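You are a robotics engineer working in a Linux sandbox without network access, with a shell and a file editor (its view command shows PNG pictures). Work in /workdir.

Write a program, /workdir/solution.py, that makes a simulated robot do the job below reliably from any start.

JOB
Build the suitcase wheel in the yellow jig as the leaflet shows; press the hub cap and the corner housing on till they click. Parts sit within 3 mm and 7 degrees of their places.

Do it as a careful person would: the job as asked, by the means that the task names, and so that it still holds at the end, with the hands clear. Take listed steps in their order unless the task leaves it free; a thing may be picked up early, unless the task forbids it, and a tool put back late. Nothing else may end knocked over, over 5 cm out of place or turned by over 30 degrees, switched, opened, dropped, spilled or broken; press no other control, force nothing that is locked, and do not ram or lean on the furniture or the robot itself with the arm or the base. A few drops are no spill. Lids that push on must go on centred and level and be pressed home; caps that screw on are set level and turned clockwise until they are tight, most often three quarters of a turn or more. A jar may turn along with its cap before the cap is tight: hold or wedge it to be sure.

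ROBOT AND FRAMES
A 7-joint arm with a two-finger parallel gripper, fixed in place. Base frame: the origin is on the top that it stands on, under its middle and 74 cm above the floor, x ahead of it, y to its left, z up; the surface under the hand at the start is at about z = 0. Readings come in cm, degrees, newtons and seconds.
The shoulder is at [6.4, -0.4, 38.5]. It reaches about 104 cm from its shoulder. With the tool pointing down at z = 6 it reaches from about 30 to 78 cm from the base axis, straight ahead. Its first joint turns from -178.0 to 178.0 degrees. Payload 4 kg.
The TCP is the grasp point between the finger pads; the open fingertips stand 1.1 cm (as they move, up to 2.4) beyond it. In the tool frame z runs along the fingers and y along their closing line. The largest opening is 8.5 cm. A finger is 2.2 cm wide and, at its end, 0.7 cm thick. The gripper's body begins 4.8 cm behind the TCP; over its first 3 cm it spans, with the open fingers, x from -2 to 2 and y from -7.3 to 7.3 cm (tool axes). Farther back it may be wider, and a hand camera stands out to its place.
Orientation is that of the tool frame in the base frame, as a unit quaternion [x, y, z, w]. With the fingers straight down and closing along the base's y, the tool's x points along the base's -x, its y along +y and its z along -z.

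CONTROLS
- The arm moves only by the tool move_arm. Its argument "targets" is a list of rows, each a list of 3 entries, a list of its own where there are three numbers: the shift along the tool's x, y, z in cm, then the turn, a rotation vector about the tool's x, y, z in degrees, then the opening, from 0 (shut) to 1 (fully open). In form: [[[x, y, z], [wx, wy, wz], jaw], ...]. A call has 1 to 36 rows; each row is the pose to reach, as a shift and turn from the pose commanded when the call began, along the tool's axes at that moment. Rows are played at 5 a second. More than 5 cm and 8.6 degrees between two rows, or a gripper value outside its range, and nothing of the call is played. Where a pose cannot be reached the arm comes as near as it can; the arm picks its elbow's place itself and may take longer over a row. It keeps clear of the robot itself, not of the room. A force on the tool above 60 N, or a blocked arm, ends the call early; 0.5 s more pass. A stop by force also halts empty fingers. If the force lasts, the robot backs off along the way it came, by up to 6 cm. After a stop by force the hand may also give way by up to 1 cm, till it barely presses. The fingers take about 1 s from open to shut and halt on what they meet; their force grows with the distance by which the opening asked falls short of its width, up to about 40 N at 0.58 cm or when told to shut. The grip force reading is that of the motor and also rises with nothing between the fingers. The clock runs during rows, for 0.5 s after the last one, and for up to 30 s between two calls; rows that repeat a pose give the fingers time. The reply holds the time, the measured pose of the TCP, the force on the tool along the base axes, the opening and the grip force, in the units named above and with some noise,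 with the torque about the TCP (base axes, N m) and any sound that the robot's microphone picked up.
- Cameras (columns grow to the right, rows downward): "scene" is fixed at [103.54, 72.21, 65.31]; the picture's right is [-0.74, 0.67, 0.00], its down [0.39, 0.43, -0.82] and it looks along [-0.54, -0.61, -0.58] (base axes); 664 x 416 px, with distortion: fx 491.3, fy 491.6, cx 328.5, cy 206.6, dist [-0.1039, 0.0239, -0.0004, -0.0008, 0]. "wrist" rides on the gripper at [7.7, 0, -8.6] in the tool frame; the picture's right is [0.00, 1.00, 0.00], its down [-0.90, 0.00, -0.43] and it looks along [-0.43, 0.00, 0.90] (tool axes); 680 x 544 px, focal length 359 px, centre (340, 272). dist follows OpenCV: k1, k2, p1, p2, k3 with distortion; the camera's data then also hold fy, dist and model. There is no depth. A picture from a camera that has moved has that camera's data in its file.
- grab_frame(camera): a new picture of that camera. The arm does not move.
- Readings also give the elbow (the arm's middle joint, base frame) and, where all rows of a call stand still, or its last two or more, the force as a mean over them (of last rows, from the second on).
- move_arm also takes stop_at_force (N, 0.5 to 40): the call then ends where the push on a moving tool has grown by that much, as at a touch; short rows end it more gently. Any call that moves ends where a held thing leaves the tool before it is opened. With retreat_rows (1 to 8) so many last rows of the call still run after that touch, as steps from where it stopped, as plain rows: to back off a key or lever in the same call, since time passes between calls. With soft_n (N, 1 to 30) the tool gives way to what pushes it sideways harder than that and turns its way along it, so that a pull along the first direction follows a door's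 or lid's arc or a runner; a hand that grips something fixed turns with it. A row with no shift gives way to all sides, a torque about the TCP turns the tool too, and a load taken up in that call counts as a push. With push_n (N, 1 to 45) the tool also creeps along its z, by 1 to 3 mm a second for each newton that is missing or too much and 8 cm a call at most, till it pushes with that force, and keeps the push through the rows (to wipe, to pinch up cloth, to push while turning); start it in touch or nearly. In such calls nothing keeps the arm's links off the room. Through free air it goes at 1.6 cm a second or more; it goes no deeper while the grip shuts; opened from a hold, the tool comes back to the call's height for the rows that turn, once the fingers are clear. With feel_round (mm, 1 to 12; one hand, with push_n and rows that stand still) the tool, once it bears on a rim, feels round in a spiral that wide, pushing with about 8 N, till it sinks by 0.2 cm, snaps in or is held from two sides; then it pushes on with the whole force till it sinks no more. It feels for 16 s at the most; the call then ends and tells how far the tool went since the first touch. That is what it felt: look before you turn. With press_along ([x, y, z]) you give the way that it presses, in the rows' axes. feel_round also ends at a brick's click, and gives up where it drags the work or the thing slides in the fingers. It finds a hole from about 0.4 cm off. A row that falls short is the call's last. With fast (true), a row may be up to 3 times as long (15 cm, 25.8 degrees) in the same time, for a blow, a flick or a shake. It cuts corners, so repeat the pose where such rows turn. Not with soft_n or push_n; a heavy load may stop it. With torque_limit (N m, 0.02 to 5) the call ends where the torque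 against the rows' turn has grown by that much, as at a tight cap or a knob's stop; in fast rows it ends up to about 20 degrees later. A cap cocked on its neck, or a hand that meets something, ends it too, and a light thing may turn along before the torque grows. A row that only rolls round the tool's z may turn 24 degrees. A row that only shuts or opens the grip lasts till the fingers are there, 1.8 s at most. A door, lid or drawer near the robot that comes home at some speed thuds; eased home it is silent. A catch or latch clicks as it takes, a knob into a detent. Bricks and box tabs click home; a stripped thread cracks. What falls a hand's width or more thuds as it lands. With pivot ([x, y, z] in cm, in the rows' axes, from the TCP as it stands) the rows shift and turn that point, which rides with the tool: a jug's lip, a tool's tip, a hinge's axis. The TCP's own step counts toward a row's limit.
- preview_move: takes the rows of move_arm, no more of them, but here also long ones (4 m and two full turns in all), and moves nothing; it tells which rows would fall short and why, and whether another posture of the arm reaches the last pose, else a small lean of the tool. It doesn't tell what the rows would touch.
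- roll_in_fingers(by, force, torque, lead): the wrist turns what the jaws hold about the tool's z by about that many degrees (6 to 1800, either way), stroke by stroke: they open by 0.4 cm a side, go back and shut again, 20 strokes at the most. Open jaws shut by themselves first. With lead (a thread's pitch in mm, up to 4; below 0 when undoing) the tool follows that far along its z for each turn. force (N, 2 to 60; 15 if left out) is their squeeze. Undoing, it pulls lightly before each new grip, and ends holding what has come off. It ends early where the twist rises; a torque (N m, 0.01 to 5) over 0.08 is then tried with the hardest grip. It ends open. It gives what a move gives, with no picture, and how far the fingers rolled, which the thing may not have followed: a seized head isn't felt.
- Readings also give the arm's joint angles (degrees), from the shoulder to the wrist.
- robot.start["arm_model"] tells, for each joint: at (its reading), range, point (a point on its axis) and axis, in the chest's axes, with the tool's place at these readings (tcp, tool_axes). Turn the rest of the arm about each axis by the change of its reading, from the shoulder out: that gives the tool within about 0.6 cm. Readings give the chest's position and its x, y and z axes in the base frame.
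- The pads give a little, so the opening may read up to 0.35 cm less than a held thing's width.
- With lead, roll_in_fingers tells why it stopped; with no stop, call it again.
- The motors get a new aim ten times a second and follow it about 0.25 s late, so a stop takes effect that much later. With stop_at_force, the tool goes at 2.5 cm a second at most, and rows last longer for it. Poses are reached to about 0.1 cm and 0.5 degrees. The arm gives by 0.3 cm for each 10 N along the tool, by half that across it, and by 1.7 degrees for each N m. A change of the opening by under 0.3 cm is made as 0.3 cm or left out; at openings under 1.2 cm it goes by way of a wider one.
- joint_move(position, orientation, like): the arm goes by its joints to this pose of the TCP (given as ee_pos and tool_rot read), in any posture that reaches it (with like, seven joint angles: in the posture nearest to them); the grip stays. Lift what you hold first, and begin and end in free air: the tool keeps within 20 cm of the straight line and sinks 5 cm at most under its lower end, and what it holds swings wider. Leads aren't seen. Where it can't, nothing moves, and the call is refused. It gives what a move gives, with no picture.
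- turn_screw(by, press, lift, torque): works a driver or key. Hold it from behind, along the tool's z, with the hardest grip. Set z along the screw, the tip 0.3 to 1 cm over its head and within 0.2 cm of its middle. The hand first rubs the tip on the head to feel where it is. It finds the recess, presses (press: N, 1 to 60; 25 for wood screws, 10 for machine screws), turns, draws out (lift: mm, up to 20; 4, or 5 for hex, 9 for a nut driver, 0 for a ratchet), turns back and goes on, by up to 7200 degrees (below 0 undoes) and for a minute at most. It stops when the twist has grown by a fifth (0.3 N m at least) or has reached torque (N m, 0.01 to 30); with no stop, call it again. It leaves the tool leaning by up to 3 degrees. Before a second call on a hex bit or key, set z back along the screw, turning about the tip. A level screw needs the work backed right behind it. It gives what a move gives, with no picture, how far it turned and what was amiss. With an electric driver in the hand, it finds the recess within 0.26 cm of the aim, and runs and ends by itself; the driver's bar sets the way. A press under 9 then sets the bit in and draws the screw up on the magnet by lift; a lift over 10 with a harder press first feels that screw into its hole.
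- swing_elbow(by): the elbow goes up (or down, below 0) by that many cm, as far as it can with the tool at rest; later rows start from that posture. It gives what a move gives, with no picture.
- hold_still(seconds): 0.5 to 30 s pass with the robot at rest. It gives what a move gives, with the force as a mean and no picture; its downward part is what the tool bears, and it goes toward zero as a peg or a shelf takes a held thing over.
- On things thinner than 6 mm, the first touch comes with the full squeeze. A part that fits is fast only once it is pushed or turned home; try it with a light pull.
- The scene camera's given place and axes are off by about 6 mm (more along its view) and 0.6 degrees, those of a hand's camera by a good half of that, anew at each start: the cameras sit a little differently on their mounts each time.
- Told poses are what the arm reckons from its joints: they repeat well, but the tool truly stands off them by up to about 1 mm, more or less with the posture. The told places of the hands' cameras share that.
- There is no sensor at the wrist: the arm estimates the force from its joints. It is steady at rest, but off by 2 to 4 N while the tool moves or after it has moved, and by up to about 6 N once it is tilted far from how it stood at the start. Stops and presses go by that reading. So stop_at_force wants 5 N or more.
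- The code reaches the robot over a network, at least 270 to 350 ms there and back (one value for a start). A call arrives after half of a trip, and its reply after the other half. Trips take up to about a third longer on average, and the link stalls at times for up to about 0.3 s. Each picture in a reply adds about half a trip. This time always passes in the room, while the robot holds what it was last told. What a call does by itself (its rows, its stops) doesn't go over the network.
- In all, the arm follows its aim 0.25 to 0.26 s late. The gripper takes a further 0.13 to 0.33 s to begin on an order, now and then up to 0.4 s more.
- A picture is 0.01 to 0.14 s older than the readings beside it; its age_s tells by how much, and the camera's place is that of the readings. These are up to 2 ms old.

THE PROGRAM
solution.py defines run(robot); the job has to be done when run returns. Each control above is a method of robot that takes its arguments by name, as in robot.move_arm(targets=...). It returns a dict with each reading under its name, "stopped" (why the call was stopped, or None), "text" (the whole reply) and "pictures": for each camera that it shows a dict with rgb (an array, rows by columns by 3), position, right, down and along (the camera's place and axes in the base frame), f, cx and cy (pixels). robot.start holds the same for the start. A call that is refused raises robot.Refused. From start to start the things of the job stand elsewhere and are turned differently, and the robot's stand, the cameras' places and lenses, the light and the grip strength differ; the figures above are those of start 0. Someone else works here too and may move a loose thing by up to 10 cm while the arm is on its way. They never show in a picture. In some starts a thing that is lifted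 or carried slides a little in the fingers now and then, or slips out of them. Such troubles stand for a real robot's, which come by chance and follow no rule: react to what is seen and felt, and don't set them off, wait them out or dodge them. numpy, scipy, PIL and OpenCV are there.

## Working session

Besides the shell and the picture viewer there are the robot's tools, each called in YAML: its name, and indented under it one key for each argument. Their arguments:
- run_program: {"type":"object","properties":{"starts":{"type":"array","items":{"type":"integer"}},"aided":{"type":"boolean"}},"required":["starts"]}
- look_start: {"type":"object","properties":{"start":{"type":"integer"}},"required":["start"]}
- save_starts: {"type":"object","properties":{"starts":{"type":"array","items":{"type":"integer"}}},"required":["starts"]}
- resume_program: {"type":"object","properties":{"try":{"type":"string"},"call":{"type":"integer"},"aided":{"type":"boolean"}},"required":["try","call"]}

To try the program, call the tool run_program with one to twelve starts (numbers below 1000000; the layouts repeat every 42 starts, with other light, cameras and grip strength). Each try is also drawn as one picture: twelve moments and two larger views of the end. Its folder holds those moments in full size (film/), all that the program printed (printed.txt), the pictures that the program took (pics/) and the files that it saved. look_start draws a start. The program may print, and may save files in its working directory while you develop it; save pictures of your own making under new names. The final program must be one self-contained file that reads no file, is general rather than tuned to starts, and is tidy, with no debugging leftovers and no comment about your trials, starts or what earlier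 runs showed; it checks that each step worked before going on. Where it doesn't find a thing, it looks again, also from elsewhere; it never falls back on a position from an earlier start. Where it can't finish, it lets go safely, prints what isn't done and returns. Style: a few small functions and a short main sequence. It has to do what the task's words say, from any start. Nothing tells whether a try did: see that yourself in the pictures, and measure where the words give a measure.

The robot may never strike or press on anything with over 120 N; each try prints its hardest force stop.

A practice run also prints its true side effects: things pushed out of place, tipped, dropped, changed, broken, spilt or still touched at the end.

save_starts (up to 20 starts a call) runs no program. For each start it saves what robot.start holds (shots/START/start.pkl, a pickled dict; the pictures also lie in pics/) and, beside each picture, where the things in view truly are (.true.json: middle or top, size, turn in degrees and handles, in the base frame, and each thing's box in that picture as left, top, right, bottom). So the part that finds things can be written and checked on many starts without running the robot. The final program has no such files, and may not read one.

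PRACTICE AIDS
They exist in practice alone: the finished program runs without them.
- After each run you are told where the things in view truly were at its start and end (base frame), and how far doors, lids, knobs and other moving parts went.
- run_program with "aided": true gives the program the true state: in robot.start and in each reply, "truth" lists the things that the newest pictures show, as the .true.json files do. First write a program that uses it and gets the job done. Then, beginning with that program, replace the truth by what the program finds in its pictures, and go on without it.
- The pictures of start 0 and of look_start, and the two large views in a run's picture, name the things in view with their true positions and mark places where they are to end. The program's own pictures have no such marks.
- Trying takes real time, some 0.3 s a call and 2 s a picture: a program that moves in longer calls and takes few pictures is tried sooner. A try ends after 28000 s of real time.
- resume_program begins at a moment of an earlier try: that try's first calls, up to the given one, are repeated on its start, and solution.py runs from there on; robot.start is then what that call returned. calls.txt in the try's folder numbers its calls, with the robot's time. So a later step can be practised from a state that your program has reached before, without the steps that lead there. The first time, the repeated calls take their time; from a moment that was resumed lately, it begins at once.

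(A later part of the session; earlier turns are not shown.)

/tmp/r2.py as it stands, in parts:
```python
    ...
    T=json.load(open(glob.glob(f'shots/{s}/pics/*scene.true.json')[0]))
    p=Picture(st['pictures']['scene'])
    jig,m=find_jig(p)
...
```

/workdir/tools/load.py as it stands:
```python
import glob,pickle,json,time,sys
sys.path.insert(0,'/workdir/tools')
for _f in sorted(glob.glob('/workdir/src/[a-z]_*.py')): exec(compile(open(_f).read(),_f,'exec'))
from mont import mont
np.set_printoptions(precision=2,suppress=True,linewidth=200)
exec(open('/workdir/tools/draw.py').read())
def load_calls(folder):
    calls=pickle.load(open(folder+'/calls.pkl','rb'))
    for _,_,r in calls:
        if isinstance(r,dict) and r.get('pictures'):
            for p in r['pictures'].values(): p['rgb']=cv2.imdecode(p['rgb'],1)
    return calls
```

View /workdir/view/a.jpg

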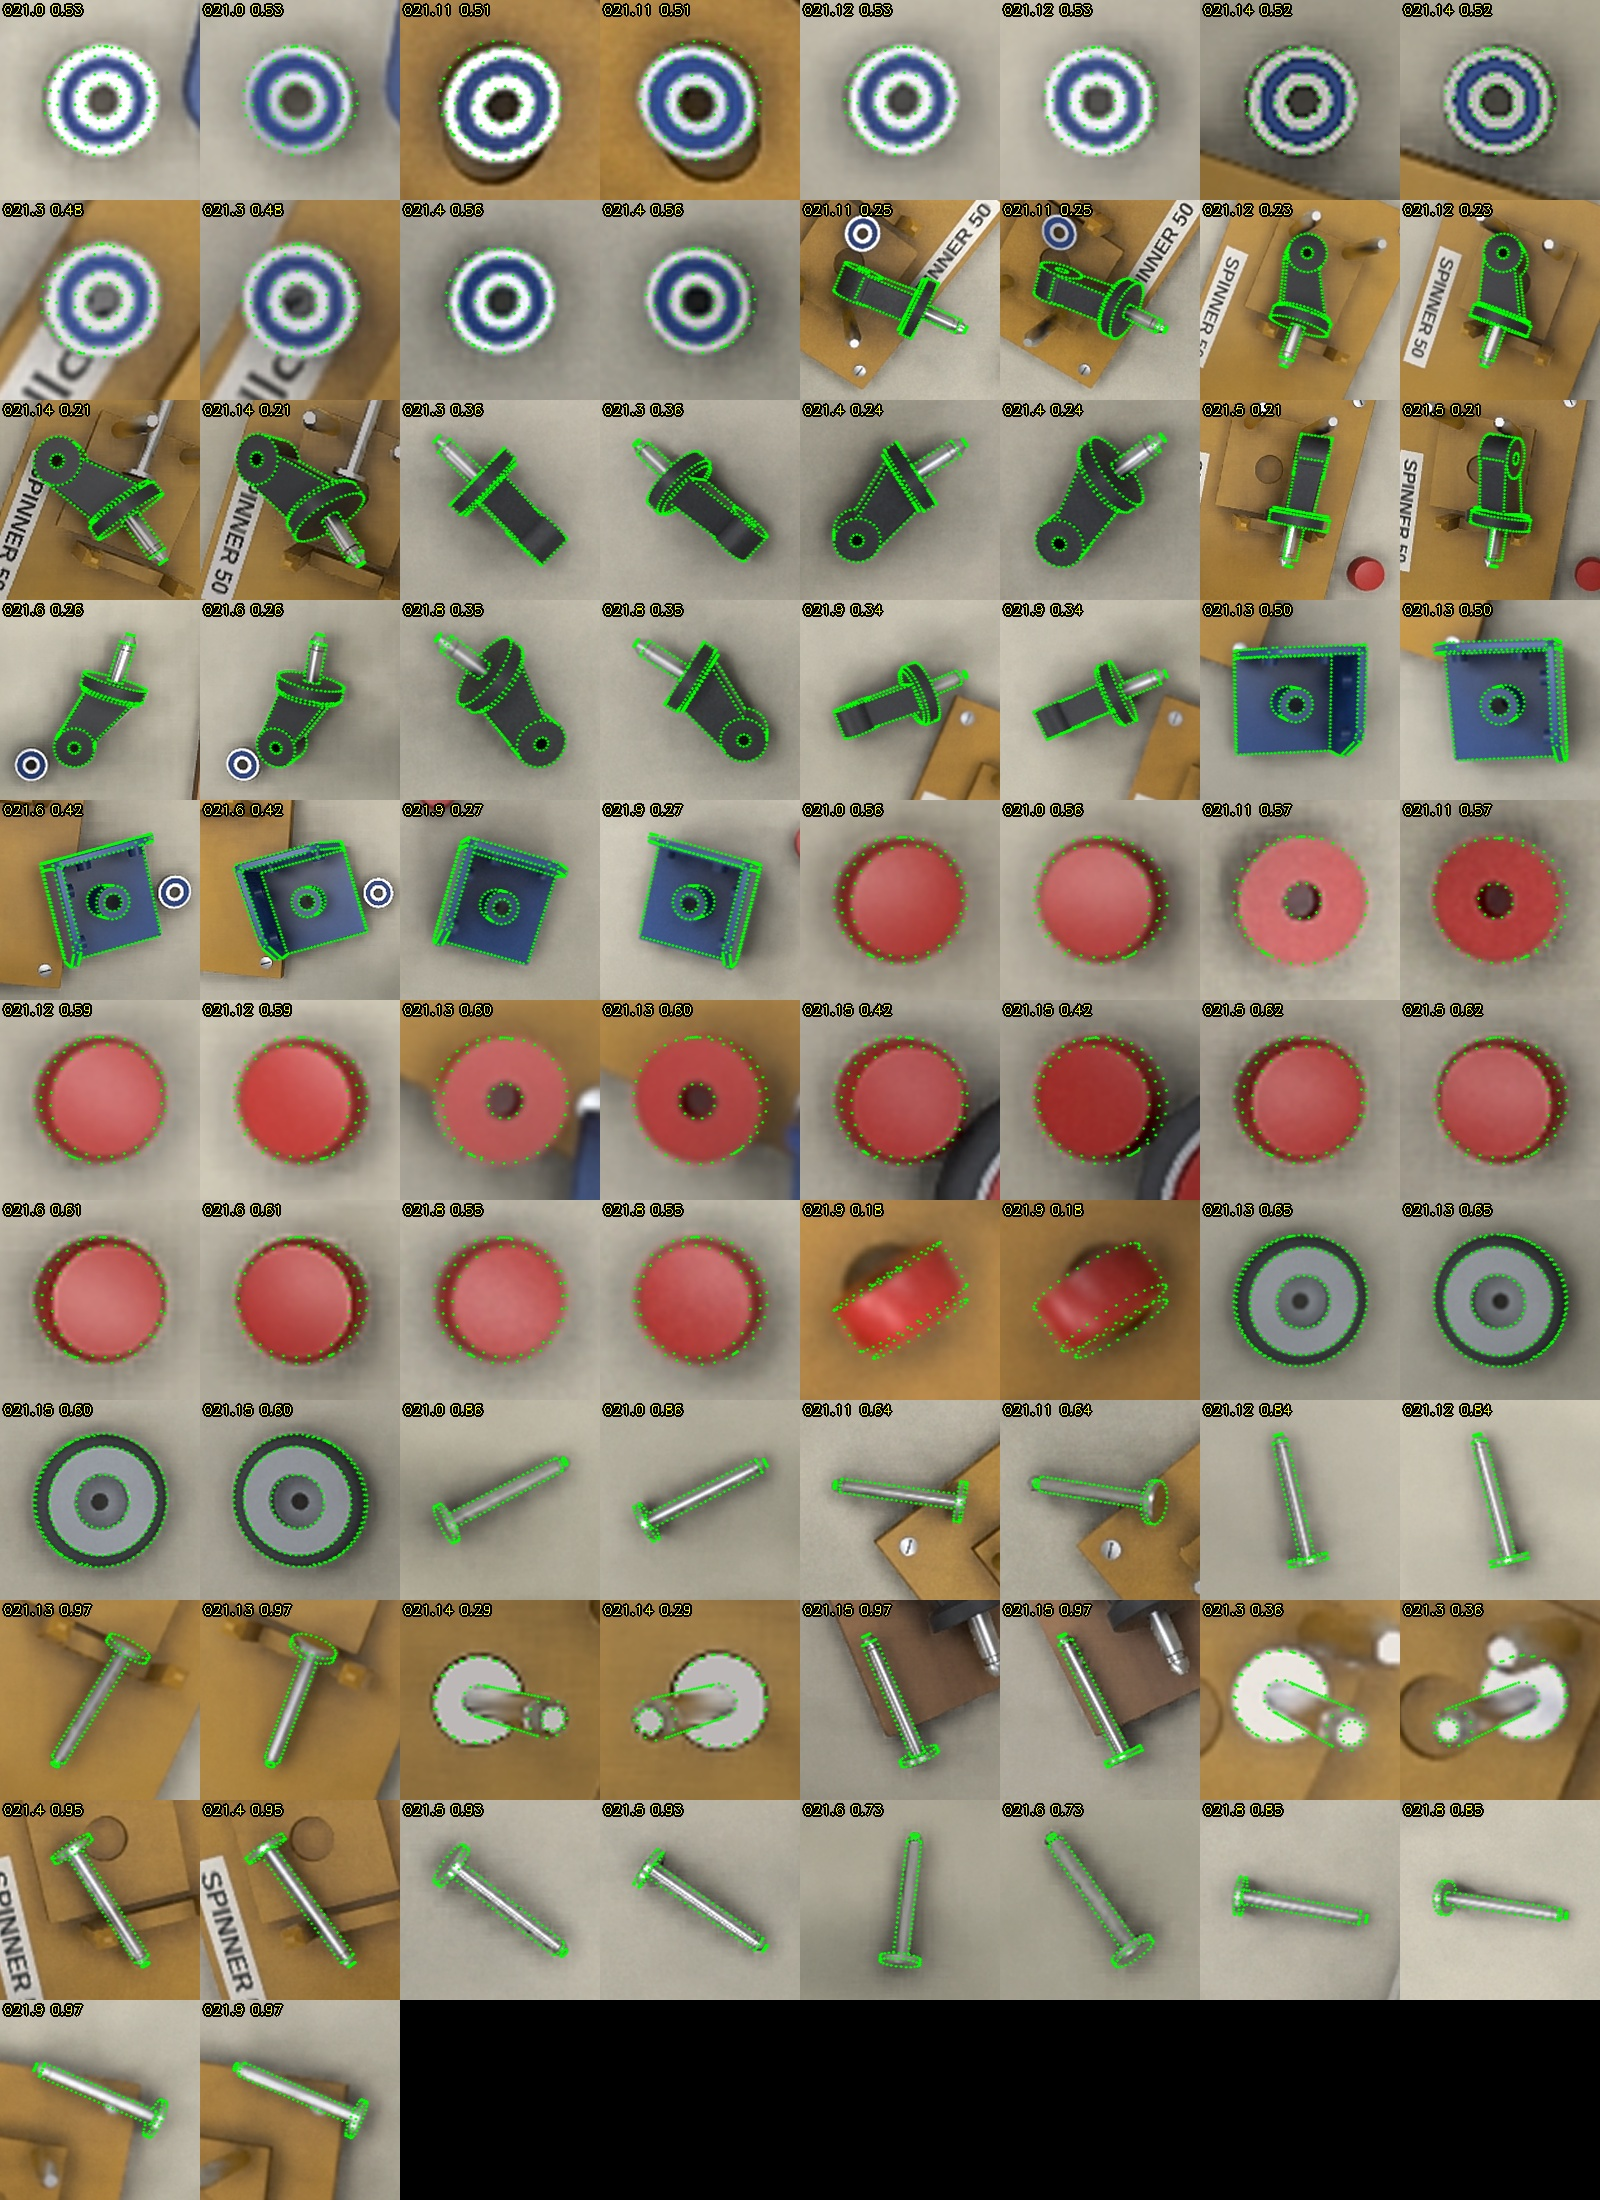

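```bash
cd /workdir; sed -i "s/    p=Picture(st\['pictures'\]\['scene'\])/    T=T['things'] if isinstance(T,dict) else T\n    p=Picture(st['pictures']['scene'])/; s#view/a.jpg#view/b.jpg#" /tmp/r2.py; OMP_NUM_THREADS=1 python3 /tmp/r2.py | paste - - | cut -c1-150
```

```text
0 m0.76 base in jig [61. 17.] x -25.0 32.0 y -13.0 19.0	1 m0.67 base in jig [56. 22.] x -17.0 32.0 y -13.0 33.0
2 m0.67 base in jig [-44.   8.] x -20.0 32.0 y -15.0 16.0	3 m0.64 base in jig [51. 23.] x -26.0 29.0 y -10.0 10.0
4 m0.67 base in jig [ 61. -18.] x -23.0 30.0 y -18.0 12.0	5 m0.65 base in jig [60. 13.] x -13.0 26.0 y -18.0 33.0
6 m0.65 base in jig [56.  8.] x -29.0 27.0 y -17.0 33.0	7 m0.67 base in jig [62. 20.] x -19.0 24.0 y -22.0 32.0
8 m0.67 base in jig [61. 16.] x -19.0 31.0 y -13.0 29.0	9 m0.64 base in jig [51. 13.] x -19.0 29.0 y -15.0 19.0
10 m0.62 base in jig [61. 13.] x -21.0 28.0 y -10.0 33.0	11 m0.67 base in jig [-34. -25.] x -19.0 33.0 y -16.0 28.0
12 m0.69 base in jig [61. 22.] x -31.0 30.0 y -12.0 28.0	13 m0.65 base in jig [61. 22.] x -28.0 31.0 y -11.0 17.0
14 m0.67 base in jig [57. 16.] x -24.0 26.0 y -12.0 11.0	15 m0.65 base in jig [55. 17.] x -24.0 28.0 y -14.0 34.0
16 m0.64 base in jig [61. 22.] x -15.0 28.0 y -10.0 18.0	17 m0.59 base in jig [56. 22.] x -24.0 26.0 y -12.0 32.0
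18 m0.68 base in jig [50. 24.] x -37.0 30.0 y -8.0 14.0	19 m0.71 base in jig [-45. -14.] x -23.0 36.0 y -13.0 30.0
20 m0.67 base in jig [61. 21.] x -20.0 33.0 y -0.0 32.0	21 m0.66 base in jig [ 46. -22.] x -25.0 28.0 y -11.0 13.0
22 m0.62 base in jig [55. 23.] x -18.0 33.0 y -16.0 32.0	23 m0.67 base in jig [61. 22.] x -15.0 27.0 y -13.0 16.0
24 m0.64 base in jig [52. 16.] x -20.0 28.0 y -12.0 15.0	25 m0.65 base in jig [-44.  18.] x -15.0 30.0 y -10.0 34.0
26 m0.67 base in jig [55. 18.] x -24.0 30.0 y -12.0 32.0	27 m0.68 base in jig [61. 21.] x -23.0 27.0 y -11.0 30.0
28 m0.66 base in jig [60. 16.] x -15.0 29.0 y -15.0 32.0	29 m0.62 base in jig [60. 24.] x -18.0 30.0 y -11.0 12.0
30 m0.67 base in jig [63. 22.] x -18.0 33.0 y -15.0 12.0	31 m0.63 base in jig [55. 24.] x -28.0 29.0 y -7.0 19.0
```

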